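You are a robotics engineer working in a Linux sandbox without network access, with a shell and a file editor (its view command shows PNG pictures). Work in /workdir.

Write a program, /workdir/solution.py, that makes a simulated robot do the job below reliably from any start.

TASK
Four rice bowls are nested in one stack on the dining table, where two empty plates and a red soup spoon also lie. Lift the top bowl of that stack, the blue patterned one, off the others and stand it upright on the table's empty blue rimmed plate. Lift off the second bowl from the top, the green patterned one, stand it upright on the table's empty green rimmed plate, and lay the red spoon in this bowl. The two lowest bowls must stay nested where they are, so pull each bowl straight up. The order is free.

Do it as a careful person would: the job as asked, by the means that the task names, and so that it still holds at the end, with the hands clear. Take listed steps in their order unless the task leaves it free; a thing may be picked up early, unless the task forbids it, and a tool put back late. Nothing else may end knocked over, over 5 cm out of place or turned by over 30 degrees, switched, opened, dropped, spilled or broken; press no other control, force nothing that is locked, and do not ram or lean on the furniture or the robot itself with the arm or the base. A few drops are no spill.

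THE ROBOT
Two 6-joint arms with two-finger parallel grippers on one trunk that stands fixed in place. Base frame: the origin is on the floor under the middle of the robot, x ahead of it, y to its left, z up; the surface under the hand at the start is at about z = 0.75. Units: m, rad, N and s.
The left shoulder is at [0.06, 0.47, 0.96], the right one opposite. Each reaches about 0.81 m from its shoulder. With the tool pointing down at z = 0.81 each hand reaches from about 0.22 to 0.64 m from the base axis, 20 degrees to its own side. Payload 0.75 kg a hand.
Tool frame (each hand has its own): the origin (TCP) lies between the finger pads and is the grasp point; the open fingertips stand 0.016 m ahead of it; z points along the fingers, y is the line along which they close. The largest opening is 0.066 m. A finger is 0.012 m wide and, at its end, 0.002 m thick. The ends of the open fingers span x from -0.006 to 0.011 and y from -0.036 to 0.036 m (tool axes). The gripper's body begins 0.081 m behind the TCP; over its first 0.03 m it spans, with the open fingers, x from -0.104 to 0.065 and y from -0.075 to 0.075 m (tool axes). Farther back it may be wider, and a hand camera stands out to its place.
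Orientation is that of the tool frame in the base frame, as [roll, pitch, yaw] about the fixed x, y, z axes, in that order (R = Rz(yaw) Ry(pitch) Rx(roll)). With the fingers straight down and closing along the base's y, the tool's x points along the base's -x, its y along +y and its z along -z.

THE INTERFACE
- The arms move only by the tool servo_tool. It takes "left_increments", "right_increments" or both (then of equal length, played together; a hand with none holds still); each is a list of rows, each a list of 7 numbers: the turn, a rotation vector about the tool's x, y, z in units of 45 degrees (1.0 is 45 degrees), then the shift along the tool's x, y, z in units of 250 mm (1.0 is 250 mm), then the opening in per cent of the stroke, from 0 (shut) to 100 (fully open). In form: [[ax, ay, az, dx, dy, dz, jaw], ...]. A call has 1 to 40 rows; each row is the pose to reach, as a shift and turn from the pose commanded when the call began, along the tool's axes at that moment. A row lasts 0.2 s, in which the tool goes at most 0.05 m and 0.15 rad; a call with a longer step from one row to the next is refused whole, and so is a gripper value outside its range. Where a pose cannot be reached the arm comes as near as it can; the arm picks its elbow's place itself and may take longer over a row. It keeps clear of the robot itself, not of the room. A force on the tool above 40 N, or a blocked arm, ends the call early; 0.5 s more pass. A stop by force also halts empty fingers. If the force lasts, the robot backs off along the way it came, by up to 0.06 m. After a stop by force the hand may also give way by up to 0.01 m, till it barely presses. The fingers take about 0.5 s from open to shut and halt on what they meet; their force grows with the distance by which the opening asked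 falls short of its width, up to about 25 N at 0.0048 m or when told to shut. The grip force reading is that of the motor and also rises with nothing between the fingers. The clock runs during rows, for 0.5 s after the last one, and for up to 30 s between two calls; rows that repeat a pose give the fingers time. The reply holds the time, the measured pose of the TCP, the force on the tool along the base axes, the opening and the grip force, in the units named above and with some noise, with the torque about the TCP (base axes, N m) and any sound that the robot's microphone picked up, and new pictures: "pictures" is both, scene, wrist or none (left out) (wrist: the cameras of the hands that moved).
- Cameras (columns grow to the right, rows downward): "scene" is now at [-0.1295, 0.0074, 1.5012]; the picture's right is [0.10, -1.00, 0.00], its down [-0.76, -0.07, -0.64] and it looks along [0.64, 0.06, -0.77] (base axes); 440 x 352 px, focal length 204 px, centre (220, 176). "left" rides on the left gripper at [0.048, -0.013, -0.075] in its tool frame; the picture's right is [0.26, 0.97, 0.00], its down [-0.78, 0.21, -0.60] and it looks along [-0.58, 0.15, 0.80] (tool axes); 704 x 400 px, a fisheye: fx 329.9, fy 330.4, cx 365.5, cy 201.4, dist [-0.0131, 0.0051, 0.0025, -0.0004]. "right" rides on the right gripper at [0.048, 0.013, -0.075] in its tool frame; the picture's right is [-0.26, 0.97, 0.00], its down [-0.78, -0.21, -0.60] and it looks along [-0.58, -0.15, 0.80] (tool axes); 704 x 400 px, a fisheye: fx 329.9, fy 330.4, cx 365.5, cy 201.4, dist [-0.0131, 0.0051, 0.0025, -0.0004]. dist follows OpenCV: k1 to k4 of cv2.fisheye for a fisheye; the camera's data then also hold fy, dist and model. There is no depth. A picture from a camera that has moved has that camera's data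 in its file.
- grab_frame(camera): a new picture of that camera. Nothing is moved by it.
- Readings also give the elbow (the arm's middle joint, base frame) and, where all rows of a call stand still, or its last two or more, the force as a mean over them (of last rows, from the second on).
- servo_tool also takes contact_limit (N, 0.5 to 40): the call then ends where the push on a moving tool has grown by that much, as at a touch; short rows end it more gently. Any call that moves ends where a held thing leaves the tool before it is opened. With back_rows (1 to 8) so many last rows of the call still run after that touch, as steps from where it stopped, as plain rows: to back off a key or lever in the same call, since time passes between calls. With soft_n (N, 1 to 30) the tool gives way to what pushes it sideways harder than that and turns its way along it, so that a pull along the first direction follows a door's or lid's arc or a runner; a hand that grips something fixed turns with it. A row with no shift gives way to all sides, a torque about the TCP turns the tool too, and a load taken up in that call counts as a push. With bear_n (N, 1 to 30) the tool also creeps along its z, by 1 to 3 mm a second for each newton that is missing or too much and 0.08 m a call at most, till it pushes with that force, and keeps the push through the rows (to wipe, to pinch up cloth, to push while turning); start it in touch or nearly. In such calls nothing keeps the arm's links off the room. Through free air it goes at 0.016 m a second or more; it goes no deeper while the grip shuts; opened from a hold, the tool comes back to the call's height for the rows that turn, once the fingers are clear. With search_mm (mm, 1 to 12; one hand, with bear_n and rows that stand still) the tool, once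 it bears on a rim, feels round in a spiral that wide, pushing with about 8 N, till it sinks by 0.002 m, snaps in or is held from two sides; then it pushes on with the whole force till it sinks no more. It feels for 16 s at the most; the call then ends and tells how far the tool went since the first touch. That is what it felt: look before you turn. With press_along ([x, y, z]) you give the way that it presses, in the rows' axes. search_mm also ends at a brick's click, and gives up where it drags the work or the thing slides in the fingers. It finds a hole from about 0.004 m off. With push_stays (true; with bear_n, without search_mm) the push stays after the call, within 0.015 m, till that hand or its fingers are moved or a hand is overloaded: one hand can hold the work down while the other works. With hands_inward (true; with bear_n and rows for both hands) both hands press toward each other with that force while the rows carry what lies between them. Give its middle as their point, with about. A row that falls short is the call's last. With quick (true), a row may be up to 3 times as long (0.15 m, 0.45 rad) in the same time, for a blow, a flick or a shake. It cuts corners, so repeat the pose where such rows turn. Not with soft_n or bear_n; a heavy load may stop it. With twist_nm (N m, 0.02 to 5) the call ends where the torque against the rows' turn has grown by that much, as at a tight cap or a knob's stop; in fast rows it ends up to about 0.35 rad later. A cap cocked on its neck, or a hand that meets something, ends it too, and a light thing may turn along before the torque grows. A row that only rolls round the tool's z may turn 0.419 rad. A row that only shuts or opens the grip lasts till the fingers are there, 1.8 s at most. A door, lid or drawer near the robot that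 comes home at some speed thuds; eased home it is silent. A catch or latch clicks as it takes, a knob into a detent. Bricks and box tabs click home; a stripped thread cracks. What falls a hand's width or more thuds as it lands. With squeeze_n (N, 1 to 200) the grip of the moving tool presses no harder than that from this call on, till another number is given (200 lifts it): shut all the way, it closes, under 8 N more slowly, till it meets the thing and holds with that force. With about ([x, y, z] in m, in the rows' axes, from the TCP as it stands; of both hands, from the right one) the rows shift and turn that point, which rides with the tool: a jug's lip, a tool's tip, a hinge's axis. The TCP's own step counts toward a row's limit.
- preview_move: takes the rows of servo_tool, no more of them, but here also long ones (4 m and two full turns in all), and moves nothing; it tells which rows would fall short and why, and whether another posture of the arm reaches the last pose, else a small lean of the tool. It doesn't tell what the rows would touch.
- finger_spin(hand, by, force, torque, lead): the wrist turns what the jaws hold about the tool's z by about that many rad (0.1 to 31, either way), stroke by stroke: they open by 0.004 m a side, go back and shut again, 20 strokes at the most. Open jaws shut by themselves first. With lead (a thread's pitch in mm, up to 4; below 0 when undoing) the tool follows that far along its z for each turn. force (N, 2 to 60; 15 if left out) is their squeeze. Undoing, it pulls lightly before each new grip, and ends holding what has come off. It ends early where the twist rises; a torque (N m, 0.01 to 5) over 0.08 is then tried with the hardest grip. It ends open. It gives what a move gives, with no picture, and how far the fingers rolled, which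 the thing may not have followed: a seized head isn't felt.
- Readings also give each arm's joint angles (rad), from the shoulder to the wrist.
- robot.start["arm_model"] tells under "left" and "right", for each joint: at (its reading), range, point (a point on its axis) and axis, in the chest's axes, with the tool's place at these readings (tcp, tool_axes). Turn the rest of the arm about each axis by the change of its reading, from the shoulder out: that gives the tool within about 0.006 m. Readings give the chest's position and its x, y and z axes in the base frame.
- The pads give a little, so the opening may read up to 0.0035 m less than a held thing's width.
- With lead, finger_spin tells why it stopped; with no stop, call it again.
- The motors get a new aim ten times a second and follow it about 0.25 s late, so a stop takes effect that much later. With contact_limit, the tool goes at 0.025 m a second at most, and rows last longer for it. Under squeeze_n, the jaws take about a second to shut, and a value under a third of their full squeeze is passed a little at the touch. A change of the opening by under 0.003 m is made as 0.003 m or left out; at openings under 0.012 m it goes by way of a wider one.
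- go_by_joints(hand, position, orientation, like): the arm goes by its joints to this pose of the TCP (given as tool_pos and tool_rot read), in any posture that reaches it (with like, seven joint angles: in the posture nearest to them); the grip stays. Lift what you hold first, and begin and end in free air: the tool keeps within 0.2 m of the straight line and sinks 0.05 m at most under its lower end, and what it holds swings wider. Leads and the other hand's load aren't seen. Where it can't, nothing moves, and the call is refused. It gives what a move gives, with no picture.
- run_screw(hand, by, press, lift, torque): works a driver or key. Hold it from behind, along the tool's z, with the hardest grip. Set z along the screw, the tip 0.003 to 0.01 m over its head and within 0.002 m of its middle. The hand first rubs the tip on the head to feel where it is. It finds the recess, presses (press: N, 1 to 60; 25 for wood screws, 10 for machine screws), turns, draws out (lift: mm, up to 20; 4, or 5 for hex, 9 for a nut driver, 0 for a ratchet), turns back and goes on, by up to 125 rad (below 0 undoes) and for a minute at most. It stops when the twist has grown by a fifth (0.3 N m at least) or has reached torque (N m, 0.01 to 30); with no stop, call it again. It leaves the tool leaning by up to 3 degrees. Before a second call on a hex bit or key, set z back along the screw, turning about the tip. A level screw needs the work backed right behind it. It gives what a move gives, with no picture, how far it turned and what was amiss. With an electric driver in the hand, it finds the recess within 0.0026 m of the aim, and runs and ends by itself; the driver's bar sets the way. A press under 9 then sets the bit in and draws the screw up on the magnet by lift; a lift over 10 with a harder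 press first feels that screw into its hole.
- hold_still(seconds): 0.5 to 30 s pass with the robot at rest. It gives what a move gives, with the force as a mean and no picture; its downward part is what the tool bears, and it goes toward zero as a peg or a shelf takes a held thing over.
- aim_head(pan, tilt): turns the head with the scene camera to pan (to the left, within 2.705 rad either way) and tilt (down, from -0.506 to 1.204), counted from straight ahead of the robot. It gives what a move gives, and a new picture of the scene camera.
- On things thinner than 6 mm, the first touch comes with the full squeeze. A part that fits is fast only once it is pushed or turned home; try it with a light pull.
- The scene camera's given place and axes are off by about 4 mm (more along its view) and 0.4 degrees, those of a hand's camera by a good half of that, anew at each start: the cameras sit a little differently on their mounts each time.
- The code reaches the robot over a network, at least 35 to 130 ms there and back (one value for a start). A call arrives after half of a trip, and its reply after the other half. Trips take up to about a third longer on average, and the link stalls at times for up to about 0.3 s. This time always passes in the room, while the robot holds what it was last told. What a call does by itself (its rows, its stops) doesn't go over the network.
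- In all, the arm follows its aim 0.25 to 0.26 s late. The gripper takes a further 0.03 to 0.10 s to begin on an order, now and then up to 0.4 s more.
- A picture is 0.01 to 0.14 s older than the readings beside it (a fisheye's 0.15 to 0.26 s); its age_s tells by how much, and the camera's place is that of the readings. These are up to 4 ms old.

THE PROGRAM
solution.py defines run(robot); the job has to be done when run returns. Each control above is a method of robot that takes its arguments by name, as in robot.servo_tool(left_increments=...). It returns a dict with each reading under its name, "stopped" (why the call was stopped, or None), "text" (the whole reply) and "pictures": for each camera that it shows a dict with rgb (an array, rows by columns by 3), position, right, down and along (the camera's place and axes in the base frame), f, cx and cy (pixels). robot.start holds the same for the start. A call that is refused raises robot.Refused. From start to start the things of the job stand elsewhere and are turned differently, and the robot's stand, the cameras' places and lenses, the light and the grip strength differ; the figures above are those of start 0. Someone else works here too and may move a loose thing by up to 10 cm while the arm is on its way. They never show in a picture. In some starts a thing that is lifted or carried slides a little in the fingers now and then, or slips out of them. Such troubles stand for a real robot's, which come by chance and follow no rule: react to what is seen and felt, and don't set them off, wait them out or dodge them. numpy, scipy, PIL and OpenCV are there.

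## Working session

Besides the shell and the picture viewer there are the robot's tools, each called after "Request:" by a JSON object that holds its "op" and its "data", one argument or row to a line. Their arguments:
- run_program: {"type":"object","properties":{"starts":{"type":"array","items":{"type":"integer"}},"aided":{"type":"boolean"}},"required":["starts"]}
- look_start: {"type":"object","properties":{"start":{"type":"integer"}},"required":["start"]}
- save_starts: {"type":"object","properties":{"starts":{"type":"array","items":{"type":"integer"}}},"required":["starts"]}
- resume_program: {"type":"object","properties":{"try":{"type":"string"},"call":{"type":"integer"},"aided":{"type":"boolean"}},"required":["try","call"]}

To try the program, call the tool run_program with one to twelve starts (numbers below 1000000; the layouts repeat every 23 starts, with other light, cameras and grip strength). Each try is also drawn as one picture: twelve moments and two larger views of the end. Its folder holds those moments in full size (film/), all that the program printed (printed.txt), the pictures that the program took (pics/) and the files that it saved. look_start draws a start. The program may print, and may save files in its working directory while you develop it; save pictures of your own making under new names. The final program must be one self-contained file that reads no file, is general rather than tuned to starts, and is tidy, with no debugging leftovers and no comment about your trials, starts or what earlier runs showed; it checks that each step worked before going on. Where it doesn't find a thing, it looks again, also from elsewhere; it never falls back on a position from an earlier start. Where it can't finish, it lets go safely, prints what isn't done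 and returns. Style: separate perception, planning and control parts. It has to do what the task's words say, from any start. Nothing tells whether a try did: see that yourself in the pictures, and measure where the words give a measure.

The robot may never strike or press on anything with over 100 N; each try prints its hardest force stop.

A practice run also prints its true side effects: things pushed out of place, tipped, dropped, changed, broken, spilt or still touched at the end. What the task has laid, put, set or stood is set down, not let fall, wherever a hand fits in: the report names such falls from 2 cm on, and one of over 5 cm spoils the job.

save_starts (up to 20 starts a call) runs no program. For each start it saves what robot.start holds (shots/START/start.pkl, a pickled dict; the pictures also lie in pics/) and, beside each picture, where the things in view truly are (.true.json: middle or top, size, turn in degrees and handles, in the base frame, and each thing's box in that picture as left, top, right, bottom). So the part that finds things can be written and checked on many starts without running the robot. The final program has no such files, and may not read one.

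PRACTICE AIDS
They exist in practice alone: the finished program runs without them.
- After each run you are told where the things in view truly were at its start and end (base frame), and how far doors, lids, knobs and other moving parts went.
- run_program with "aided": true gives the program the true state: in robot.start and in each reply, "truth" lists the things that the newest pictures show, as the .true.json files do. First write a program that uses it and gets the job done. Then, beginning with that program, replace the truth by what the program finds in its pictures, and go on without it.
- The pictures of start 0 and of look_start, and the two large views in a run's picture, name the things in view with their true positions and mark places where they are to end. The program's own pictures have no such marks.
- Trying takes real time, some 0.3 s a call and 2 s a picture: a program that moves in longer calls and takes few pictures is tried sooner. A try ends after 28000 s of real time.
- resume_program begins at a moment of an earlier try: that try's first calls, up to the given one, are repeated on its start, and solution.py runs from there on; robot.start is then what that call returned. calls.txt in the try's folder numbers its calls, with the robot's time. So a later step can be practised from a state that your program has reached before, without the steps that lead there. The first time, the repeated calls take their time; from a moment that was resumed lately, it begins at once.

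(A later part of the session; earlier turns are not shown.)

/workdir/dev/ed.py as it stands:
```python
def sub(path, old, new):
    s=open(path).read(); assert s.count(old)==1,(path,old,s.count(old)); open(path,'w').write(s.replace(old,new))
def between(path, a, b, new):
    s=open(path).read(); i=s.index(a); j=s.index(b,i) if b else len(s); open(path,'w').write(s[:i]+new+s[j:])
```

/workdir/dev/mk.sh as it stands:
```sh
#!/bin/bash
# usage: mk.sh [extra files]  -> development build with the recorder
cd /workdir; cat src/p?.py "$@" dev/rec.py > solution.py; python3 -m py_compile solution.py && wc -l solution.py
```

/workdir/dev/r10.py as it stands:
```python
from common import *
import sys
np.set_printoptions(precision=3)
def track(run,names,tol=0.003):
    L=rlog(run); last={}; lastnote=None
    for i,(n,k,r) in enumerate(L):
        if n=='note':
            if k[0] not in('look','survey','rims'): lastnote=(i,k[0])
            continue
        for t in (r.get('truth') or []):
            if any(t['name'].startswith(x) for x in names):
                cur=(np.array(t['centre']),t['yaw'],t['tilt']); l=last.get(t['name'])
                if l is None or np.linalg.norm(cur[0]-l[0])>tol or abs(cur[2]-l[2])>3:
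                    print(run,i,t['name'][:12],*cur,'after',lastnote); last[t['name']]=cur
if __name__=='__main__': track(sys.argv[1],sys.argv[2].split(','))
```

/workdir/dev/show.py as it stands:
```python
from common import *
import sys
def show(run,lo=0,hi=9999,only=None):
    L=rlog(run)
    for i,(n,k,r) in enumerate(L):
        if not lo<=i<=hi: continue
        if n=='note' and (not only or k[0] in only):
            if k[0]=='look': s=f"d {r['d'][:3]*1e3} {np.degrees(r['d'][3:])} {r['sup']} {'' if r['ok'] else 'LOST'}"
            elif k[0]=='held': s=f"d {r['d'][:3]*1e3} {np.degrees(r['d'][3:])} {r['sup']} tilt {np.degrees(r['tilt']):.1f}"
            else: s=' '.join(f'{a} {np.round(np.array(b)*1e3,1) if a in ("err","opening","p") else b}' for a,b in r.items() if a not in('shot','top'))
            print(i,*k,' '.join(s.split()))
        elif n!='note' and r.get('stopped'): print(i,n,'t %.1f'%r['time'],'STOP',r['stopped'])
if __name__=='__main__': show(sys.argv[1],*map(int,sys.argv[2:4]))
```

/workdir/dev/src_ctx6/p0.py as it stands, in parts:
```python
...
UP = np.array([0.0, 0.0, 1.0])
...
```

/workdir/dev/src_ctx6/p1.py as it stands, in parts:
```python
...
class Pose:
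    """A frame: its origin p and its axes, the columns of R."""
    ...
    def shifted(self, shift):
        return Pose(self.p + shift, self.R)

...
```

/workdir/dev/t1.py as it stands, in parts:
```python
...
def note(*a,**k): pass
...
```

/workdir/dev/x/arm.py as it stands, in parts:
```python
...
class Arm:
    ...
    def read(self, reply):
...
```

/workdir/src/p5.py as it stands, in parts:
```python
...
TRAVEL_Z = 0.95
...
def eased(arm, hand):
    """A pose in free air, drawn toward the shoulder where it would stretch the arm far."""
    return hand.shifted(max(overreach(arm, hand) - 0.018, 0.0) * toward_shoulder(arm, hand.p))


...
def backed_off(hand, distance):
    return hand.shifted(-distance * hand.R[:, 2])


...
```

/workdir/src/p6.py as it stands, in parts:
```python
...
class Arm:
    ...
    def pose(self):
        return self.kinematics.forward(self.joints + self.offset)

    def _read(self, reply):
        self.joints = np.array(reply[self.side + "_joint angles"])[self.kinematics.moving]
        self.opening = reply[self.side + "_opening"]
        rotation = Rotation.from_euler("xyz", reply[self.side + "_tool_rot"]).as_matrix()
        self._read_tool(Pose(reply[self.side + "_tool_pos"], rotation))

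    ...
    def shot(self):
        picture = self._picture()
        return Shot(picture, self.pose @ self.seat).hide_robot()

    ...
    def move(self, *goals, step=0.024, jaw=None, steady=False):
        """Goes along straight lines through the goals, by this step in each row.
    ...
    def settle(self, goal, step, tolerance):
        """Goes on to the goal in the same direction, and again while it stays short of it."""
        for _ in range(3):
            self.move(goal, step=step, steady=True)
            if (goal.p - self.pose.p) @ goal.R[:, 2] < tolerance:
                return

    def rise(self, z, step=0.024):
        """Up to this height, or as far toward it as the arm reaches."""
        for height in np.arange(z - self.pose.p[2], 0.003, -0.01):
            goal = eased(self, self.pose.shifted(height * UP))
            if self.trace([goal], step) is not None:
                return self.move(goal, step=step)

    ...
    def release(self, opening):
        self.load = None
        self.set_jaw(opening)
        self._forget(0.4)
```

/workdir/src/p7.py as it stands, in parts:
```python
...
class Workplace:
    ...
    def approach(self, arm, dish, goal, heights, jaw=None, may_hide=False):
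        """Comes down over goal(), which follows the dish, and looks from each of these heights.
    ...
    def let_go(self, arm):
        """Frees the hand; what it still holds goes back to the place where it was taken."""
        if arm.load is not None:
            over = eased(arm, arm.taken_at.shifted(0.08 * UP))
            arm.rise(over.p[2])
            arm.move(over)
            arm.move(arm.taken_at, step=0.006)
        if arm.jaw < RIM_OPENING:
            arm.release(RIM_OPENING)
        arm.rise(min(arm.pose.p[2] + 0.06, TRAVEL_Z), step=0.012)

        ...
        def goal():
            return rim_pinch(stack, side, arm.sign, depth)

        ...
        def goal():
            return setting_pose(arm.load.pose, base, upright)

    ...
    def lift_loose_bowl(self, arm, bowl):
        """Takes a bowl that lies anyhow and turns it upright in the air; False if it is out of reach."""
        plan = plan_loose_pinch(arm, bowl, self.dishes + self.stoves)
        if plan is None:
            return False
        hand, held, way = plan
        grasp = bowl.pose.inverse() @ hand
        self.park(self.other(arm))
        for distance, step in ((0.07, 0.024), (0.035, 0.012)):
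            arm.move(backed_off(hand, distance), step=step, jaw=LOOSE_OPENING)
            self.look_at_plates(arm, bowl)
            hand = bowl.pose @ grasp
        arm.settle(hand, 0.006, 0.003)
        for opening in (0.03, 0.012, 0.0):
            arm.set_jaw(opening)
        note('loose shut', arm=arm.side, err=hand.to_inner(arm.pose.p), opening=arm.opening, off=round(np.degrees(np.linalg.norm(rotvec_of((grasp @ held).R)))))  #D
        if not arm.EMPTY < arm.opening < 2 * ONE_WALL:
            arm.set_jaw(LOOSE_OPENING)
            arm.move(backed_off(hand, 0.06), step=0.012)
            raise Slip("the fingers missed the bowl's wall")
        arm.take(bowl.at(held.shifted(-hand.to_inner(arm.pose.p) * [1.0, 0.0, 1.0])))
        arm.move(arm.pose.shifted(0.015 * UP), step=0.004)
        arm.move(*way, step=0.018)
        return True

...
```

```bash
cd /workdir && python3 - <<'EOF'
exec(open('dev/ed.py').read())
sub('src/p6.py','''        self.opening = reply[self.side + "_opening"]
''','''        self.opening = reply[self.side + "_opening"]
        self.support = reply[self.side + "_wrist_force"][2]  # the upward force on the tool, friction included
''')
sub('src/p6.py','''    def rise(self, z, step=0.024):''','''    def lower(self, goal):
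        """Goes down to the goal in stages, and no farther once something bears the hand."""
        for height in (0.018, 0.008, -0.001):
            self.move(goal.shifted(height * UP), step=0.005, steady=True)
            if self.pose.p[2] > goal.p[2] + height + 0.005 and self.support > 10.0:
                return

    def rise(self, z, step=0.024):''')
sub('src/p7.py','''        arm.settle(hand, 0.006, 0.003)
        note('lay', err=arm.pose.p - hand.p)  #D
        arm.shot()  #D
        arm.release(0.024)
        arm.move(backed_off(hand, 0.03), step=0.01)
''','''        arm.lower(hand)
        note('lay', err=arm.pose.p - hand.p)  #D
        arm.shot()  #D
        arm.release(0.024)
        arm.move(backed_off(arm.pose, 0.03), step=0.01)
''')
sub('src/p7.py','''            over = eased(arm, arm.taken_at.shifted(0.08 * UP))
            arm.rise(over.p[2])
            arm.move(over)
''','''            arm.rise(TRAVEL_Z - 0.03)
            arm.move(eased(arm, arm.taken_at.shifted((TRAVEL_Z - 0.03 - arm.taken_at.p[2]) * UP)))
''')
EOF
grep -n "def lay_spoon" -A22 src/p7.py; cat dev/x/e12.py
```

```text
360:    def lay_spoon(self, arm, bowl):
361-        """Brings the held spoon head down into the bowl and lets go of it just over its rest."""
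362-        hand = plan_laying(arm, arm.pose, arm.load, bowl, self.dishes + self.stoves)
363-        if hand is None:
364-            raise Failure("the spoon cannot be brought to the bowl")
365-        offset = hand.p - bowl.top
366-        self.approach(arm, bowl, lambda: Pose(bowl.top + offset, hand.R), (0.07, 0.035), may_hide=True)
367-        hand = Pose(bowl.top + offset, hand.R)
368-        arm.lower(hand)
369-        note('lay', err=arm.pose.p - hand.p)  #D
370-        arm.shot()  #D
371-        arm.release(0.024)
372-        arm.move(backed_off(arm.pose, 0.03), step=0.01)
373-        arm.rise(bowl.top[2] + 0.08)
374-
375-    def holds_spoon(self, arm, bowl):
376-        shot = self.approach(arm, bowl, lambda: slanting_view(arm, bowl), (0.12,), jaw=MAX_OPENING)
377-        note('red area', area=round(red_area_in(shot, bowl) * 1e6))  #D
378-        return red_area_in(shot, bowl) > 0.0003

_lay = Workplace.lay_spoon
def lay_spoon(self, arm, bowl):
    if not self.drops: return _lay(self, arm, bowl)
    kind = self.drops.pop(); rng = self.rng; held = arm.load; now = arm.pose @ held.pose; st = self.stoves[0]
    for _ in range(3000):
        if kind == 'knob': p = st.pose.to_outer([rng.uniform(-0.06, -0.04), rng.uniform(-0.15, 0.06), 0.0]); h = 0.004; roll = 0.0
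        else: p = st.pose.to_outer([rng.uniform(-0.12, -0.06), rng.uniform(-0.15, 0.25), 0.0]); h = rng.uniform(0.01, 0.05); roll = rng.choice([-1, 1]) * rng.uniform(0.5, 1.1)
        pose = Pose(p + h * UP, turn((bearing(now.R[:, 0]) + rng.uniform(-0.7, 0.7)) * UP) @ turn([roll, 0, 0]))
        hand = pose @ held.pose.inverse()
        P = pose.to_outer(held.contour()); P[:, 2] = 0.76
        body = np.vstack([backed_off(hand, b).to_outer(hand_points(0.026)) for b in (0, 0.03, 0.06)])
        if (min(np.hypot(*(P - d.top)[:, :2].T).min() - d.radius for d in self.dishes) > 0.012 and clearance(P, self.stoves) > 0.008
                and clearance(body, self.dishes + self.stoves) > 0.006 and body[:, 2].min() > TABLE_Z + 0.002 and not overreach(arm, hand) and arm.reaches(hand)
                and arm.trace([backed_off(hand, 0.1).shifted(0.03 * UP), hand]) is not None): break
    else:
        print('no drop place'); return lay_spoon(self, arm, bowl)
    arm.rise(0.9); arm.move(backed_off(hand, 0.1).shifted(0.03 * UP)); arm.move(backed_off(hand, 0.05)); arm.move(hand, step=0.008)
    note('drop', kind=kind, p=p, roll=round(roll, 2))
    arm.release(0.026); arm.move(backed_off(hand, 0.08), step=0.012)
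    raise Slip('test')
Workplace.lay_spoon = lay_spoon
def do(self):
    place = self.place; place.prepare(); self.read_plates(self.find_dishes())
    place.rng = np.random.default_rng(int(1e4 * abs(place.robot.start["left_tool_pos"][0])))
    self.serve("blue", self.stack)
    place.move_bowl(place.right, self.stack, self.bowls["blue"])
    self.stack.handled_at = PINCH_BEARING + 0.15
    place.drops = ['high', 'knob', 'high', 'knob']
    self.try_spoon(self.stack, place.right)
    self.to_do.discard('green')
Job.do = do
```

```bash
cd /workdir && python3 - <<'EOF'
exec(open('dev/ed.py').read())
sub('src/p7.py','''        self.approach(arm, bowl, lambda: Pose(bowl.top + offset, hand.R), (0.07, 0.035), may_hide=True)
        hand = Pose(bowl.top + offset, hand.R)
        arm.lower(hand)
        note('lay', err=arm.pose.p - hand.p)  #D
''','''        arm.rise(hand.p[2] + 0.075)
        self.approach(arm, bowl, lambda: Pose(bowl.top + offset, hand.R), (0.08, 0.04), may_hide=True)
        arm.lower(Pose(bowl.top + offset, hand.R))
        note('lay', err=arm.pose.p - bowl.top - offset)  #D
''')
EOF
dev/mk.sh
```

```text
1882 solution.py
```

Request:
{"op": "run_program", "data": {
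  "starts": [41,22,49,50,53,54,56,59,61,63],
  "aided": true
}}

```text
start 41: the program ran to its end; ended at 240 s after 166 calls; force stops 0; side effects: none; picture: runs/036_start41/film.png
truly, at the start (base frame, m): blue flower rice bowl middle [0.37, 0.01, 0.81], turned 90.0 degrees; blue rimmed side plate middle [0.365, -0.155, 0.761], turned 90.0 degrees; green flower rice bowl middle [0.37, 0.01, 0.789], turned 90.0 degrees; green rimmed side plate middle [0.361, 0.183, 0.761], turned -99.0 degrees; melamine soup spoon middle [0.489, -0.058, 0.763], turned -95.0 degrees; red blessing rice bowl middle [0.37, 0.01, 0.8], turned 90.0 degrees; brown blessing rice bowl middle [0.37, 0.01, 0.779], turned 90.0 degrees; red lacquer chopstick middle [0.42, 0.296, 0.753], turned -180.0 degrees; china soup spoon middle [0.378, -0.26, 0.763], turned -180.0 degrees; red lacquer chopstick middle [0.42, 0.31, 0.753], turned -180.0 degrees; gas can lock lever middle [0.557, -0.082, 0.803], slid to 0.0 (shut 0.0, open 0.025); cassette stove knob middle [0.559, -0.14, 0.79], turned to 0.0 degrees (shut 0.0, open 160.0); green sauce dish middle [0.5, -0.29, 0.76], turned 90.0 degrees; clay hot pot middle [0.7, 0.02, 0.89], turned 180.0 degrees; stove gas cartridge middle [0.705, -0.142, 0.855], turned -90.0 degrees
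truly, at the end (base frame, m): blue flower rice bowl middle [0.368, -0.154, 0.784], turned 90.0 degrees; blue rimmed side plate middle [0.365, -0.155, 0.761], turned 90.0 degrees; green flower rice bowl middle [0.356, 0.179, 0.784], turned 89.0 degrees; green rimmed side plate middle [0.361, 0.183, 0.761], turned -99.0 degrees; melamine soup spoon middle [0.356, -0.033, 0.755], turned -176.0 degrees; red blessing rice bowl middle [0.325, 0.066, 0.789], turned 90.0 degrees; brown blessing rice bowl middle [0.325, 0.066, 0.779], turned 90.0 degrees; red lacquer chopstick middle [0.42, 0.31, 0.753], turned -180.0 degrees; china soup spoon middle [0.378, -0.26, 0.763], turned -180.0 degrees; red lacquer chopstick middle [0.42, 0.296, 0.753], turned -180.0 degrees; bamboo chopstick middle [0.42, -0.49, 0.753], turned -180.0 degrees; bamboo chopstick middle [0.42, -0.504, 0.753], turned -180.0 degrees; green sauce dish middle [0.5, -0.29, 0.76], turned 90.0 degrees; china soup spoon middle [0.378, 0.54, 0.763], turned -180.0 degrees; brown sauce dish middle [0.5, 0.51, 0.76], turned 90.0 degrees; soy sauce cap middle [0.65, -0.52, 0.905], turned 110.0 degrees
truly, parts that move: gas can lock lever slides from 0 (shut) to 25 (open) mm: 0 at the start, 0 to 0 on the way, 0 at the end; cassette stove knob turns from 0 (shut) to 160 (open) degrees: 0 at the start, 0 to 0 on the way, 0 at the end
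Note: from the top the bowls are blue, red, green, brown; the red one is lifted aside and then nested in the lowest one.
Spoon: the red spoon is not to be seen.
Spoon: the red spoon is not to be seen.
Not done: the red spoon in the green bowl.

start 22: the program ran to its end; ended at 207 s after 140 calls; force stops 0; side effects: none; picture: runs/036_start22/film.png
truly, at the start (base frame, m): blue flower rice bowl middle [0.37, -0.04, 0.81], turned 90.0 degrees; blue rimmed side plate middle [0.365, -0.205, 0.761], turned 90.0 degrees; green flower rice bowl middle [0.37, -0.04, 0.789], turned 90.0 degrees; green rimmed side plate middle [0.377, 0.135, 0.761], turned -175.0 degrees; melamine soup spoon middle [0.503, -0.059, 0.763], turned -12.0 degrees; red blessing rice bowl middle [0.37, -0.04, 0.8], turned 90.0 degrees; brown blessing rice bowl middle [0.37, -0.04, 0.779], turned 90.0 degrees; gas can lock lever middle [0.557, -0.132, 0.803], slid to 0.0 (shut 0.0, open 0.025); china soup spoon middle [0.378, -0.31, 0.763], turned -180.0 degrees; cassette stove knob middle [0.559, -0.19, 0.79], turned to 0.0 degrees (shut 0.0, open 160.0); green sauce dish middle [0.5, -0.34, 0.76], turned 90.0 degrees; red lacquer chopstick middle [0.42, 0.246, 0.753], turned -180.0 degrees; red lacquer chopstick middle [0.42, 0.26, 0.753], turned -180.0 degrees; stove gas cartridge middle [0.705, -0.192, 0.855], turned -90.0 degrees; clay hot pot middle [0.7, -0.03, 0.89], turned 180.0 degrees; cassette stove middle [0.7, -0.07, 0.802], turned -90.0 degrees
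truly, at the end (base frame, m): blue flower rice bowl middle [0.365, -0.21, 0.784], turned 91.0 degrees; blue rimmed side plate middle [0.365, -0.205, 0.761], turned 90.0 degrees; green flower rice bowl middle [0.377, 0.136, 0.784], turned 90.0 degrees; green rimmed side plate middle [0.377, 0.135, 0.761], turned -175.0 degrees; melamine soup spoon middle [0.403, 0.132, 0.796], turned -11.0 degrees; red blessing rice bowl middle [0.366, -0.04, 0.789], turned 91.0 degrees; brown blessing rice bowl middle [0.366, -0.04, 0.779], turned 91.0 degrees; china soup spoon middle [0.378, -0.31, 0.763], turned -180.0 degrees; red lacquer chopstick middle [0.42, 0.26, 0.753], turned -180.0 degrees; red lacquer chopstick middle [0.42, 0.246, 0.753], turned -180.0 degrees; china soup spoon middle [0.378, 0.49, 0.763], turned -180.0 degrees; green sauce dish middle [0.5, -0.34, 0.76], turned 90.0 degrees; bamboo chopstick middle [0.42, -0.54, 0.753], turned -180.0 degrees; bamboo chopstick middle [0.42, -0.554, 0.753], turned -180.0 degrees; brown sauce dish middle [0.5, 0.46, 0.76], turned 90.0 degrees; cassette stove knob middle [0.559, -0.19, 0.79], turned to 0.0 degrees (shut 0.0, open 160.0)
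truly, parts that move: gas can lock lever slides from 0 (shut) to 25 (open) mm: 0 at the start, 0 to 0 on the way, 0 at the end; cassette stove knob turns from 0 (shut) to 160 (open) degrees: 0 at the start, 0 to 0 on the way, 0 at the end
Note: from the top the bowls are blue, red, green, brown; the red one is lifted aside and then nested in the lowest one.

start 49: the program ran to its end; ended at 215 s after 149 calls; force stops 0; side effects: none; picture: runs/036_start49/film.png
truly, at the start (base frame, m): blue flower rice bowl middle [0.37, 0.01, 0.81], turned 89.0 degrees; blue rimmed side plate middle [0.365, -0.155, 0.761], turned 90.0 degrees; green flower rice bowl middle [0.37, 0.01, 0.789], turned 90.0 degrees; green rimmed side plate middle [0.355, 0.196, 0.761], turned 87.0 degrees; melamine soup spoon middle [0.511, 0.11, 0.763], turned 106.0 degrees; red blessing rice bowl middle [0.37, 0.01, 0.8], turned 90.0 degrees; brown blessing rice bowl middle [0.37, 0.01, 0.779], turned 90.0 degrees; china soup spoon middle [0.378, -0.26, 0.763], turned -180.0 degrees; gas can lock lever middle [0.557, -0.082, 0.803], slid to 0.0 (shut 0.0, open 0.025); cassette stove knob middle [0.559, -0.14, 0.79], turned to 0.0 degrees (shut 0.0, open 160.0); green sauce dish middle [0.5, -0.29, 0.76], turned 90.0 degrees; red lacquer chopstick middle [0.42, 0.296, 0.753], turned -180.0 degrees; red lacquer chopstick middle [0.42, 0.31, 0.753], turned -180.0 degrees; stove gas cartridge middle [0.705, -0.142, 0.855], turned -90.0 degrees; clay hot pot middle [0.7, 0.02, 0.89], turned 180.0 degrees; cassette stove middle [0.7, -0.02, 0.802], turned -90.0 degrees
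truly, at the end (base frame, m): blue flower rice bowl middle [0.365, -0.162, 0.784], turned 89.0 degrees; blue rimmed side plate middle [0.365, -0.155, 0.761], turned 90.0 degrees; green flower rice bowl middle [0.353, 0.195, 0.784], turned 89.0 degrees; green rimmed side plate middle [0.355, 0.196, 0.761], turned 87.0 degrees; melamine soup spoon middle [0.376, 0.208, 0.796], turned 28.0 degrees; red blessing rice bowl middle [0.364, 0.007, 0.789], turned 89.0 degrees; brown blessing rice bowl middle [0.364, 0.007, 0.779], turned 90.0 degrees; red lacquer chopstick middle [0.42, 0.31, 0.753], turned -180.0 degrees; china soup spoon middle [0.378, -0.26, 0.763], turned -180.0 degrees; red lacquer chopstick middle [0.42, 0.296, 0.753], turned -180.0 degrees; bamboo chopstick middle [0.42, -0.49, 0.753], turned -180.0 degrees; bamboo chopstick middle [0.42, -0.504, 0.753], turned -180.0 degrees; green sauce dish middle [0.5, -0.29, 0.76], turned 90.0 degrees; china soup spoon middle [0.378, 0.54, 0.763], turned -180.0 degrees; brown sauce dish middle [0.5, 0.51, 0.76], turned 90.0 degrees; soy sauce cap middle [0.65, -0.52, 0.905], turned 110.0 degrees
truly, parts that move: gas can lock lever slides from 0 (shut) to 25 (open) mm: 0 at the start, 0 to 0 on the way, 0 at the end; cassette stove knob turns from 0 (shut) to 160 (open) degrees: 0 at the start, 0 to 0 on the way, 0 at the end
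Note: from the top the bowls are blue, red, green, brown; the red one is lifted aside and then nested in the lowest one.

start 50: the program ran to its end; ended at 205 s after 140 calls; force stops 0; side effects: none; picture: runs/036_start50/film.png
truly, at the start (base frame, m): blue flower rice bowl middle [0.42, 0.01, 0.81], turned 90.0 degrees; blue rimmed side plate middle [0.439, -0.147, 0.761], turned 4.0 degrees; green flower rice bowl middle [0.42, 0.01, 0.789], turned 90.0 degrees; green rimmed side plate middle [0.415, 0.18, 0.761], turned 90.0 degrees; melamine soup spoon middle [0.561, 0.141, 0.763], turned -56.0 degrees; red blessing rice bowl middle [0.42, 0.01, 0.8], turned 90.0 degrees; brown blessing rice bowl middle [0.42, 0.01, 0.779], turned 90.0 degrees; red lacquer chopstick middle [0.47, 0.296, 0.753], turned -180.0 degrees; red lacquer chopstick middle [0.47, 0.31, 0.753], turned -180.0 degrees; china soup spoon middle [0.428, -0.26, 0.763], turned -180.0 degrees; gas can lock lever middle [0.607, -0.082, 0.803], slid to 0.0 (shut 0.0, open 0.025); china soup spoon middle [0.428, 0.54, 0.763], turned -180.0 degrees; brown sauce dish middle [0.55, 0.51, 0.76], turned 90.0 degrees; clay hot pot middle [0.75, 0.02, 0.89], turned -180.0 degrees; cassette stove knob middle [0.609, -0.14, 0.79], turned to 0.0 degrees (shut 0.0, open 160.0)
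truly, at the end (base frame, m): blue flower rice bowl middle [0.443, -0.154, 0.784], turned 89.0 degrees; blue rimmed side plate middle [0.439, -0.147, 0.761], turned 4.0 degrees; green flower rice bowl middle [0.413, 0.182, 0.784], turned 89.0 degrees; green rimmed side plate middle [0.415, 0.18, 0.761], turned 90.0 degrees; melamine soup spoon middle [0.427, 0.159, 0.796], turned -61.0 degrees; red blessing rice bowl middle [0.416, 0.005, 0.789], turned 90.0 degrees; brown blessing rice bowl middle [0.416, 0.005, 0.779], turned 90.0 degrees; red lacquer chopstick middle [0.47, 0.31, 0.753], turned -180.0 degrees; red lacquer chopstick middle [0.47, 0.296, 0.753], turned -180.0 degrees; china soup spoon middle [0.428, -0.26, 0.763], turned -180.0 degrees; bamboo chopstick middle [0.47, -0.49, 0.753], turned -180.0 degrees; bamboo chopstick middle [0.47, -0.504, 0.753], turned -180.0 degrees; china soup spoon middle [0.428, 0.54, 0.763], turned -180.0 degrees; green sauce dish middle [0.55, -0.29, 0.76], turned 90.0 degrees; brown sauce dish middle [0.55, 0.51, 0.76], turned 90.0 degrees
truly, parts that move: gas can lock lever slides from 0 (shut) to 25 (open) mm: 0 at the start, 0 to 0 on the way, 0 at the end; cassette stove knob turns from 0 (shut) to 160 (open) degrees: 0 at the start, 0 to 0 on the way, 0 at the end
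Note: from the top the bowls are blue, red, green, brown; the red one is lifted aside and then nested in the lowest one.

start 53: the program ran to its end; ended at 196 s after 140 calls; force stops 0; side effects: none; picture: runs/036_start53/film.png
truly, at the start (base frame, m): blue flower rice bowl middle [0.42, 0.01, 0.81], turned 90.0 degrees; blue rimmed side plate middle [0.415, -0.155, 0.761], turned 90.0 degrees; green flower rice bowl middle [0.42, 0.01, 0.789], turned 90.0 degrees; green rimmed side plate middle [0.407, 0.175, 0.761], turned 98.0 degrees; melamine soup spoon middle [0.559, -0.027, 0.763], turned -103.0 degrees; red blessing rice bowl middle [0.42, 0.01, 0.8], turned 90.0 degrees; brown blessing rice bowl middle [0.42, 0.01, 0.779], turned 90.0 degrees; china soup spoon middle [0.428, -0.26, 0.763], turned -180.0 degrees; gas can lock lever middle [0.607, -0.082, 0.803], slid to 0.0 (shut 0.0, open 0.025); cassette stove knob middle [0.609, -0.14, 0.79], turned to 0.0 degrees (shut 0.0, open 160.0); green sauce dish middle [0.55, -0.29, 0.76], turned 90.0 degrees; red lacquer chopstick middle [0.47, 0.296, 0.753], turned -180.0 degrees; red lacquer chopstick middle [0.47, 0.31, 0.753], turned -180.0 degrees; bamboo chopstick middle [0.47, -0.49, 0.753], turned -180.0 degrees; stove gas cartridge middle [0.755, -0.142, 0.855], turned -90.0 degrees
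truly, at the end (base frame, m): blue flower rice bowl middle [0.414, -0.16, 0.784], turned 91.0 degrees; blue rimmed side plate middle [0.415, -0.155, 0.761], turned 90.0 degrees; green flower rice bowl middle [0.405, 0.175, 0.784], turned 89.0 degrees; green rimmed side plate middle [0.407, 0.175, 0.761], turned 98.0 degrees; melamine soup spoon middle [0.397, 0.149, 0.796], turned -108.0 degrees; red blessing rice bowl middle [0.415, 0.006, 0.789], turned 91.0 degrees; brown blessing rice bowl middle [0.415, 0.006, 0.779], turned 91.0 degrees; china soup spoon middle [0.428, -0.26, 0.763], turned -180.0 degrees; red lacquer chopstick middle [0.47, 0.31, 0.753], turned -180.0 degrees; red lacquer chopstick middle [0.47, 0.296, 0.753], turned -180.0 degrees; bamboo chopstick middle [0.47, -0.49, 0.753], turned -180.0 degrees; bamboo chopstick middle [0.47, -0.504, 0.753], turned -180.0 degrees; china soup spoon middle [0.428, 0.54, 0.763], turned -180.0 degrees; green sauce dish middle [0.55, -0.29, 0.76], turned 90.0 degrees; brown sauce dish middle [0.55, 0.51, 0.76], turned 90.0 degrees; cassette stove knob middle [0.609, -0.14, 0.79], turned to 0.0 degrees (shut 0.0, open 160.0)
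truly, parts that move: gas can lock lever slides from 0 (shut) to 25 (open) mm: 0 at the start, 0 to 0 on the way, 0 at the end; cassette stove knob turns from 0 (shut) to 160 (open) degrees: 0 at the start, 0 to 0 on the way, 0 at the end
Note: from the top the bowls are blue, red, green, brown; the red one is lifted aside and then nested in the lowest one.

start 54: the program ran to its end; ended at 206 s after 140 calls; force stops 0; side effects: none; picture: runs/036_start54/film.png
truly, at the start (base frame, m): blue flower rice bowl middle [0.42, 0.01, 0.81], turned 90.0 degrees; blue rimmed side plate middle [0.434, -0.142, 0.761], turned -91.0 degrees; green flower rice bowl middle [0.42, 0.01, 0.789], turned 90.0 degrees; green rimmed side plate middle [0.415, 0.18, 0.761], turned 90.0 degrees; melamine soup spoon middle [0.534, 0.084, 0.763], turned -102.0 degrees; red blessing rice bowl middle [0.42, 0.01, 0.8], turned 90.0 degrees; brown blessing rice bowl middle [0.42, 0.01, 0.779], turned 90.0 degrees; red lacquer chopstick middle [0.47, 0.296, 0.753], turned -180.0 degrees; red lacquer chopstick middle [0.47, 0.31, 0.753], turned -180.0 degrees; china soup spoon middle [0.428, -0.26, 0.763], turned -180.0 degrees; gas can lock lever middle [0.607, -0.082, 0.803], slid to 0.0 (shut 0.0, open 0.025); cassette stove knob middle [0.609, -0.14, 0.79], turned to 0.0 degrees (shut 0.0, open 160.0); green sauce dish middle [0.55, -0.29, 0.76], turned 90.0 degrees; china soup spoon middle [0.428, 0.54, 0.763], turned -180.0 degrees
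truly, at the end (base frame, m): blue flower rice bowl middle [0.436, -0.15, 0.784], turned 89.0 degrees; blue rimmed side plate middle [0.434, -0.142, 0.761], turned -91.0 degrees; green flower rice bowl middle [0.419, 0.177, 0.784], turned 88.0 degrees; green rimmed side plate middle [0.415, 0.18, 0.761], turned 90.0 degrees; melamine soup spoon middle [0.41, 0.152, 0.796], turned -112.0 degrees; red blessing rice bowl middle [0.419, 0.01, 0.789], turned 88.0 degrees; brown blessing rice bowl middle [0.419, 0.01, 0.779], turned 88.0 degrees; china soup spoon middle [0.428, -0.26, 0.763], turned -180.0 degrees; red lacquer chopstick middle [0.47, 0.31, 0.753], turned -180.0 degrees; red lacquer chopstick middle [0.47, 0.296, 0.753], turned -180.0 degrees; bamboo chopstick middle [0.47, -0.49, 0.753], turned -180.0 degrees; bamboo chopstick middle [0.47, -0.504, 0.753], turned -180.0 degrees; china soup spoon middle [0.428, 0.54, 0.763], turned -180.0 degrees; green sauce dish middle [0.55, -0.29, 0.76], turned 90.0 degrees; brown sauce dish middle [0.55, 0.51, 0.76], turned 90.0 degrees; cassette stove knob middle [0.609, -0.14, 0.79], turned to 0.0 degrees (shut 0.0, open 160.0)
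truly, parts that move: gas can lock lever slides from 0 (shut) to 25 (open) mm: 0 at the start, 0 to 0 on the way, 0 at the end; cassette stove knob turns from 0 (shut) to 160 (open) degrees: 0 at the start, 0 to 0 on the way, 0 at the end
Note: from the top the bowls are blue, red, green, brown; the red one is lifted aside and then nested in the lowest one.

start 56: the program ran to its end; ended at 222 s after 151 calls; force stops 0; side effects: none; picture: runs/036_start56/film.png
truly, at the start (base frame, m): blue flower rice bowl middle [0.42, 0.06, 0.81], turned 89.0 degrees; blue rimmed side plate middle [0.415, -0.105, 0.761], turned 90.0 degrees; green flower rice bowl middle [0.42, 0.06, 0.789], turned 90.0 degrees; green rimmed side plate middle [0.405, 0.226, 0.761], turned 78.0 degrees; melamine soup spoon middle [0.539, 0.241, 0.763], turned 93.0 degrees; red blessing rice bowl middle [0.42, 0.06, 0.8], turned 90.0 degrees; brown blessing rice bowl middle [0.42, 0.06, 0.779], turned 90.0 degrees; china soup spoon middle [0.428, -0.21, 0.763], turned -180.0 degrees; gas can lock lever middle [0.607, -0.032, 0.803], slid to 0.0 (shut 0.0, open 0.025); cassette stove knob middle [0.609, -0.09, 0.79], turned to 0.0 degrees (shut 0.0, open 160.0); green sauce dish middle [0.55, -0.24, 0.76], turned 90.0 degrees; red lacquer chopstick middle [0.47, 0.346, 0.753], turned -180.0 degrees; red lacquer chopstick middle [0.47, 0.36, 0.753], turned -180.0 degrees; stove gas cartridge middle [0.755, -0.092, 0.855], turned -90.0 degrees; bamboo chopstick middle [0.47, -0.44, 0.753], turned -180.0 degrees; clay hot pot middle [0.75, 0.07, 0.89], turned 180.0 degrees
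truly, at the end (base frame, m): blue flower rice bowl middle [0.417, -0.112, 0.784], turned 91.0 degrees; blue rimmed side plate middle [0.415, -0.105, 0.761], turned 90.0 degrees; green flower rice bowl middle [0.405, 0.228, 0.784], turned 90.0 degrees; green rimmed side plate middle [0.405, 0.226, 0.761], turned 78.0 degrees; melamine soup spoon middle [0.425, 0.247, 0.795], turned 48.0 degrees; red blessing rice bowl middle [0.415, 0.061, 0.789], turned 90.0 degrees; brown blessing rice bowl middle [0.415, 0.061, 0.779], turned 90.0 degrees; red lacquer chopstick middle [0.47, 0.346, 0.753], turned -180.0 degrees; red lacquer chopstick middle [0.47, 0.36, 0.753], turned -180.0 degrees; bamboo chopstick middle [0.47, -0.44, 0.753], turned -180.0 degrees; bamboo chopstick middle [0.47, -0.454, 0.753], turned -180.0 degrees; china soup spoon middle [0.428, -0.21, 0.763], turned -180.0 degrees; green sauce dish middle [0.55, -0.24, 0.76], turned 90.0 degrees; china soup spoon middle [0.428, 0.59, 0.763], turned -180.0 degrees; brown sauce dish middle [0.55, 0.56, 0.76], turned 90.0 degrees; soy sauce cap middle [0.7, -0.47, 0.905], turned 110.0 degrees
truly, parts that move: gas can lock lever slides from 0 (shut) to 25 (open) mm: 0 at the start, 0 to 0 on the way, 0 at the end; cassette stove knob turns from 0 (shut) to 160 (open) degrees: 0 at the start, 0 to 0 on the way, 0 at the end
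Note: from the top the bowls are blue, red, green, brown; the red one is lifted aside and then nested in the lowest one.

start 59: the program ran to its end; ended at 294 s after 200 calls; force stops 0; side effects: none; picture: runs/036_start59/film.png
truly, at the start (base frame, m): blue flower rice bowl middle [0.47, 0.06, 0.81], turned 90.0 degrees; blue rimmed side plate middle [0.465, -0.105, 0.761], turned 90.0 degrees; green flower rice bowl middle [0.47, 0.06, 0.789], turned 90.0 degrees; green rimmed side plate middle [0.465, 0.23, 0.761], turned 90.0 degrees; melamine soup spoon middle [0.609, 0.121, 0.763], turned 84.0 degrees; red blessing rice bowl middle [0.47, 0.06, 0.8], turned 90.0 degrees; brown blessing rice bowl middle [0.47, 0.06, 0.779], turned 90.0 degrees; china soup spoon middle [0.478, -0.21, 0.763], turned -180.0 degrees; red lacquer chopstick middle [0.52, 0.346, 0.753], turned -180.0 degrees; red lacquer chopstick middle [0.52, 0.36, 0.753], turned -180.0 degrees
truly, at the end (base frame, m): blue flower rice bowl middle [0.463, -0.11, 0.784], turned 90.0 degrees; blue rimmed side plate middle [0.465, -0.105, 0.761], turned 90.0 degrees; green flower rice bowl middle [0.463, 0.23, 0.784], turned 89.0 degrees; green rimmed side plate middle [0.465, 0.23, 0.761], turned 90.0 degrees; melamine soup spoon middle [0.482, 0.248, 0.795], turned 46.0 degrees; red blessing rice bowl middle [0.463, 0.056, 0.789], turned 89.0 degrees; brown blessing rice bowl middle [0.463, 0.056, 0.779], turned 89.0 degrees; red lacquer chopstick middle [0.52, 0.346, 0.753], turned -180.0 degrees; red lacquer chopstick middle [0.52, 0.36, 0.753], turned -180.0 degrees; bamboo chopstick middle [0.52, -0.44, 0.753], turned -180.0 degrees; bamboo chopstick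 middle [0.52, -0.454, 0.753], turned -180.0 degrees; china soup spoon middle [0.478, -0.21, 0.763], turned -180.0 degrees; china soup spoon middle [0.478, 0.59, 0.763], turned -180.0 degrees; green sauce dish middle [0.6, -0.24, 0.76], turned 90.0 degrees
truly, parts that move: gas can lock lever slides from 0 (shut) to 25 (open) mm: 0 at the start, 0 to 0 on the way, 0 at the end; cassette stove knob turns from 0 (shut) to 160 (open) degrees: 0 at the start, 0 to 0 on the way, 0 at the end
Trouble: the right hand lost its hold; the bowl is looked for and taken again.
Note: from the top the bowls are blue, red, green, brown; the red one is lifted aside and then nested in the lowest one.
Trouble: the left hand lost its hold; the spoon is looked for again.

start 61: the program ran to its end; ended at 210 s after 143 calls; force stops 0; side effects: none; picture: runs/036_start61/film.png
truly, at the start (base frame, m): blue flower rice bowl middle [0.47, 0.01, 0.81], turned 90.0 degrees; blue rimmed side plate middle [0.465, -0.155, 0.761], turned 90.0 degrees; green flower rice bowl middle [0.47, 0.01, 0.789], turned 90.0 degrees; green rimmed side plate middle [0.465, 0.18, 0.761], turned 90.0 degrees; melamine soup spoon middle [0.63, 0.219, 0.763], turned 23.0 degrees; red blessing rice bowl middle [0.47, 0.01, 0.8], turned 90.0 degrees; brown blessing rice bowl middle [0.47, 0.01, 0.779], turned 90.0 degrees; china soup spoon middle [0.478, -0.26, 0.763], turned -180.0 degrees; gas can lock lever middle [0.657, -0.082, 0.803], slid to 0.0 (shut 0.0, open 0.025); red lacquer chopstick middle [0.52, 0.296, 0.753], turned -180.0 degrees; red lacquer chopstick middle [0.52, 0.31, 0.753], turned -180.0 degrees; cassette stove knob middle [0.659, -0.14, 0.79],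 turned to 0.0 degrees (shut 0.0, open 160.0); green sauce dish middle [0.6, -0.29, 0.76], turned 90.0 degrees
truly, at the end (base frame, m): blue flower rice bowl middle [0.461, -0.156, 0.784], turned 90.0 degrees; blue rimmed side plate middle [0.465, -0.155, 0.761], turned 90.0 degrees; green flower rice bowl middle [0.468, 0.181, 0.784], turned 88.0 degrees; green rimmed side plate middle [0.465, 0.18, 0.761], turned 90.0 degrees; melamine soup spoon middle [0.493, 0.184, 0.795], turned 7.0 degrees; red blessing rice bowl middle [0.466, 0.007, 0.789], turned 90.0 degrees; brown blessing rice bowl middle [0.466, 0.007, 0.779], turned 90.0 degrees; china soup spoon middle [0.478, -0.26, 0.763], turned -180.0 degrees; red lacquer chopstick middle [0.52, 0.31, 0.753], turned -180.0 degrees; red lacquer chopstick middle [0.52, 0.296, 0.753], turned -180.0 degrees; bamboo chopstick middle [0.52, -0.49, 0.753], turned -180.0 degrees; bamboo chopstick middle [0.52, -0.504, 0.753], turned -180.0 degrees; china soup spoon middle [0.478, 0.54, 0.763], turned -180.0 degrees; green sauce dish middle [0.6, -0.29, 0.76], turned 90.0 degrees; brown sauce dish middle [0.6, 0.51, 0.76], turned 90.0 degrees
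truly, parts that move: gas can lock lever slides from 0 (shut) to 25 (open) mm: 0 at the start, 0 to 0 on the way, 0 at the end; cassette stove knob turns from 0 (shut) to 160 (open) degrees: 0 at the start, 0 to 0 on the way, 0 at the end
Note: from the top the bowls are blue, red, green, brown; the red one is lifted aside and then nested in the lowest one.

start 63: the program ran to its end; ended at 204 s after 141 calls; force stops 0; side effects: none; picture: runs/036_start63/film.png
truly, at the start (base frame, m): blue flower rice bowl middle [0.37, 0.01, 0.81], turned 90.0 degrees; blue rimmed side plate middle [0.365, -0.155, 0.761], turned 90.0 degrees; green flower rice bowl middle [0.37, 0.01, 0.789], turned 90.0 degrees; green rimmed side plate middle [0.365, 0.18, 0.761], turned 90.0 degrees; melamine soup spoon middle [0.497, -0.01, 0.763], turned -58.0 degrees; red blessing rice bowl middle [0.37, 0.01, 0.8], turned 90.0 degrees; brown blessing rice bowl middle [0.37, 0.01, 0.779], turned 90.0 degrees; china soup spoon middle [0.378, -0.26, 0.763], turned -180.0 degrees; gas can lock lever middle [0.557, -0.082, 0.803], slid to 0.0 (shut 0.0, open 0.025); red lacquer chopstick middle [0.42, 0.296, 0.753], turned -180.0 degrees; cassette stove knob middle [0.559, -0.14, 0.79], turned to 0.0 degrees (shut 0.0, open 160.0); red lacquer chopstick middle [0.42, 0.31, 0.753], turned -180.0 degrees; green sauce dish middle [0.5, -0.29, 0.76], turned 90.0 degrees; stove gas cartridge middle [0.705, -0.142, 0.855], turned -90.0 degrees; clay hot pot middle [0.7, 0.02, 0.89], turned 180.0 degrees; cassette stove middle [0.7, -0.02, 0.802], turned -90.0 degrees
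truly, at the end (base frame, m): blue flower rice bowl middle [0.367, -0.159, 0.784], turned 89.0 degrees; blue rimmed side plate middle [0.365, -0.155, 0.761], turned 90.0 degrees; green flower rice bowl middle [0.364, 0.18, 0.784], turned 89.0 degrees; green rimmed side plate middle [0.365, 0.18, 0.761], turned 90.0 degrees; melamine soup spoon middle [0.384, 0.162, 0.796], turned -48.0 degrees; red blessing rice bowl middle [0.364, 0.005, 0.789], turned 90.0 degrees; brown blessing rice bowl middle [0.364, 0.005, 0.779], turned 90.0 degrees; china soup spoon middle [0.378, -0.26, 0.763], turned -180.0 degrees; red lacquer chopstick middle [0.42, 0.31, 0.753], turned -180.0 degrees; red lacquer chopstick middle [0.42, 0.296, 0.753], turned -180.0 degrees; bamboo chopstick middle [0.42, -0.49, 0.753], turned -180.0 degrees; bamboo chopstick middle [0.42, -0.504, 0.753], turned -180.0 degrees; green sauce dish middle [0.5, -0.29, 0.76], turned 90.0 degrees; china soup spoon middle [0.378, 0.54, 0.763], turned -180.0 degrees; brown sauce dish middle [0.5, 0.51, 0.76], turned 90.0 degrees; soy sauce cap middle [0.65, -0.52, 0.905], turned 110.0 degrees
truly, parts that move: gas can lock lever slides from 0 (shut) to 25 (open) mm: 0 at the start, 0 to 0 on the way, 0 at the end; cassette stove knob turns from 0 (shut) to 160 (open) degrees: 0 at the start, 0 to 0 on the way, 0 at the end
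Note: from the top the bowls are blue, red, green, brown; the red one is lifted aside and then nested in the lowest one.
```

```bash
cd /workdir/dev && OMP_NUM_THREADS=1 python3 r10.py 036_41 melamine,brown; OMP_NUM_THREADS=1 python3 show.py 036_41 85 175 | cut -c1-190
```

```text
036_41 0 melamine sou [ 0.489 -0.058  0.763] -95.0 0 after None
036_41 0 brown blessi [0.37  0.01  0.779] 90.0 0 after None
036_41 1 brown sauce  [0.5  0.51 0.76] 90.0 0 after None
036_41 69 brown blessi [0.369 0.007 0.779] 90.0 0 after (68, 'pinch')
036_41 72 brown blessi [0.367 0.002 0.779] 90.0 0 after (71, 'shut')
036_41 112 melamine sou [ 0.483 -0.066  0.776] -96.0 1 after (111, 'spoon shut')
036_41 113 melamine sou [ 0.482 -0.075  0.833] -113.0 74 after (111, 'spoon shut')
036_41 114 melamine sou [ 0.478 -0.079  0.846] -112.0 75 after (111, 'spoon shut')
036_41 115 melamine sou [ 0.389 -0.027  0.862] 162.0 96 after (111, 'spoon shut')
036_41 115 brown blessi [0.358 0.011 0.779] 89.0 2 after (111, 'spoon shut')
036_41 118 melamine sou [ 0.376 -0.021  0.822] 145.0 101 after (111, 'spoon shut')
036_41 118 brown blessi [0.351 0.023 0.779] 96.0 0 after (111, 'spoon shut')
036_41 122 melamine sou [ 0.36  -0.037  0.945] 145.0 101 after (121, 'search')
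036_41 125 melamine sou [ 0.368 -0.015  0.861] 145.0 102 after (121, 'search')
036_41 128 melamine sou [ 0.374 -0.011  0.825] 133.0 113 after (121, 'search')
036_41 128 brown blessi [0.348 0.029 0.779] 97.0 0 after (121, 'search')
036_41 131 melamine sou [ 0.373 -0.004  0.807] 133.0 113 after (121, 'search')
036_41 131 brown blessi [0.339 0.046 0.779] 101.0 0 after (121, 'search')
036_41 132 melamine sou [ 0.376 -0.002  0.798] 134.0 116 after (121, 'search')
036_41 132 brown blessi [0.335 0.053 0.784] 105.0 16 after (121, 'search')
036_41 135 melamine sou [ 0.375 -0.004  0.796] 132.0 116 after (133, 'lay')
036_41 135 brown blessi [0.335 0.052 0.786] 98.0 24 after (133, 'lay')
036_41 136 melamine sou [ 0.37  -0.001  0.794] 135.0 121 after (133, 'lay')
036_41 136 brown blessi [0.331 0.065 0.779] 98.0 0 after (133, 'lay')
036_41 182 brown blessi [0.326 0.064 0.78 ] 91.0 3 after (180, 'pinch')
036_41 184 melamine sou [ 0.371 -0.005  0.796] 139.0 117 after (183, 'shut')
036_41 186 melamine sou [ 0.36  -0.003  0.789] 147.0 131 after (185, 'carry')
036_41 241 melamine sou [ 0.356 -0.033  0.755] -176.0 172 after (240, 'carry')
86 look right d [-2.6 4.1 -2.3] [0.8 0.2 1. ] [(64, 64), (83, 83), (41, 59), (99, 99)]
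87 rests sup (99, 99) err [0. 0. 0.]
89 look right d [-0. 0.1 -0.2] [ 0. -0.1 0.1] [(64, 64), (82, 83), (45, 57), (99, 99)]
90 spoon q [('S', 95, 96), ('O', 56, 96)] kind S p [484.3 -45.4 750. ] yaw -93 err [0.1 0.2 0. ]
91 plan right cost 0.18
94 look right d [ 2.1 -2.1 -1. ] [ 0.1 0.5 -0. ] [(10, 32), (15, 15), (48, 54), (11, 11)]
95 spoon q [('S', 90, 92), ('O', 81, 88)] kind S p [482.5 -43.9 750. ] yaw -93 err [ 0.3 -0.3 1.5]
98 look right d [0. 0. 0.] [0. 0. 0.] [(3, 11), (17, 18), (0, 0), (4, 4)]
99 spoon q [('S', 86, 86), ('O', 65, 84)] kind S p [482. -44.5 750. ] yaw -93 err [-0.5 0.1 -1. ]
102 look right d [0. 0. 0.] [0. 0. 0.] [(0, 0), (18, 20), (0, 0), (0, 0)]
103 spoon q [('S', 69, 87), ('O', 50, 81)] kind S p [484.2 -38.9 750. ] yaw -94 err [0.8 0.8 3.6]
108 spoon at err [-1.1 -0.4 -3.4]
111 spoon shut err [-3.4 0.9 -2.2] opening 10.7
117 look right d [ 2.7 -1.9 -4.3] [-0.3 0.3 0.6] [(45, 48), (42, 43), (50, 69), (0, 0)]
120 look right d [ 0.1 -0.6 5.7] [ 0.6 -0.1 -0.3] [(3, 77), (0, 0), (67, 89), (0, 0)]
121 search 
124 look right d [ 2.2 -2.2 -1.9] [-0.3 0.1 -0.1] [(44, 46), (50, 50), (44, 55), (0, 0)]
127 look right d [-0.6 0.3 -3.2] [-0.2 0.1 0.1] [(62, 64), (0, 0), (49, 74), (0, 0)]
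130 look right d [ 1.9 -1. 2.3] [ 0.3 -0.3 -0.2] [(45, 55), (0, 0), (57, 81), (0, 0)]
133 lay err [ 5.4 4.3 15.6]
140 look right d [-1. 0.9 0.2] [-0.1 -0.4 -0.1] [(11, 120), (46, 46), (81, 92), (66, 70)]
141 search 
144 look right d [ 0. 0. -0.5] [-0.1 -0.1 -0. ] [(8, 130), (46, 46), (84, 94), (62, 63)]
148 look right d [-2.2 1.5 -1.7] [-0.1 0.4 -0.1] [(71, 78), (45, 45), (108, 109), (57, 58)]
149 red area area 136
151 look right d [0.1 0.2 0.2] [-0. 0.1 -0. ] [(73, 79), (45, 45), (109, 109), (57, 57)]
152 spoon q [('S', 23, 47), ('O', 26, 48), ('S', 28, 53), ('O', 29, 54), ('S', 41, 96), ('O', 30, 96)] kind None p 0.0 yaw 0 err [0. 0. 0.]
155 look right d [-1.3 -0.2 2. ] [-0.1 0. 0.1] [(0, 0), (76, 76), (21, 26), (75, 75)]
156 spoon q [('S', 25, 30), ('O', 25, 34), ('S', 36, 76), ('S', 39, 96), ('O', 55, 96), ('S', 22, 96), ('O', 44, 96), ('S', 32, 88), ('O', 27, 86), ('S', 28, 96), ('O', 38, 96)] kind None p 
160 look left d [-0.3 -1.2 -2.4] [-0.5 -0.1 0.8] [(115, 129), (57, 57), (76, 76), (74, 81)]
161 spoon q [('O', 16, 34), ('S', 38, 96), ('O', 43, 96), ('S', 42, 96), ('O', 33, 96), ('S', 29, 87), ('O', 41, 86), ('S', 24, 88)] kind None p 0.0 yaw 0 err [0. 0. 0.]
164 look left d [0.2 0.1 1.1] [-0. -0. -0.1] [(55, 69), (12, 12), (116, 119), (43, 43)]
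165 spoon q [('S', 53, 96), ('O', 41, 96), ('S', 40, 96), ('O', 37, 91), ('S', 31, 94), ('O', 50, 96), ('S', 55, 96), ('O', 52, 96), ('S', 35, 80), ('O', 40, 78)] kind None p 0.0 yaw 0 err [
169 look left d [ 0.5 1.2 -0.4] [ 0.4 -0.3 -0.1] [(64, 79), (42, 42), (97, 97), (49, 49)]
172 look left d [ 0.2 -0.1 -0.4] [ 0. -0.1 0. ] [(54, 59), (42, 42), (91, 91), (35, 36)]
175 look left d [-0.1 0.1 -0.5] [0. 0. 0.] [(50, 56), (42, 42), (93, 94), (13, 13)]
```

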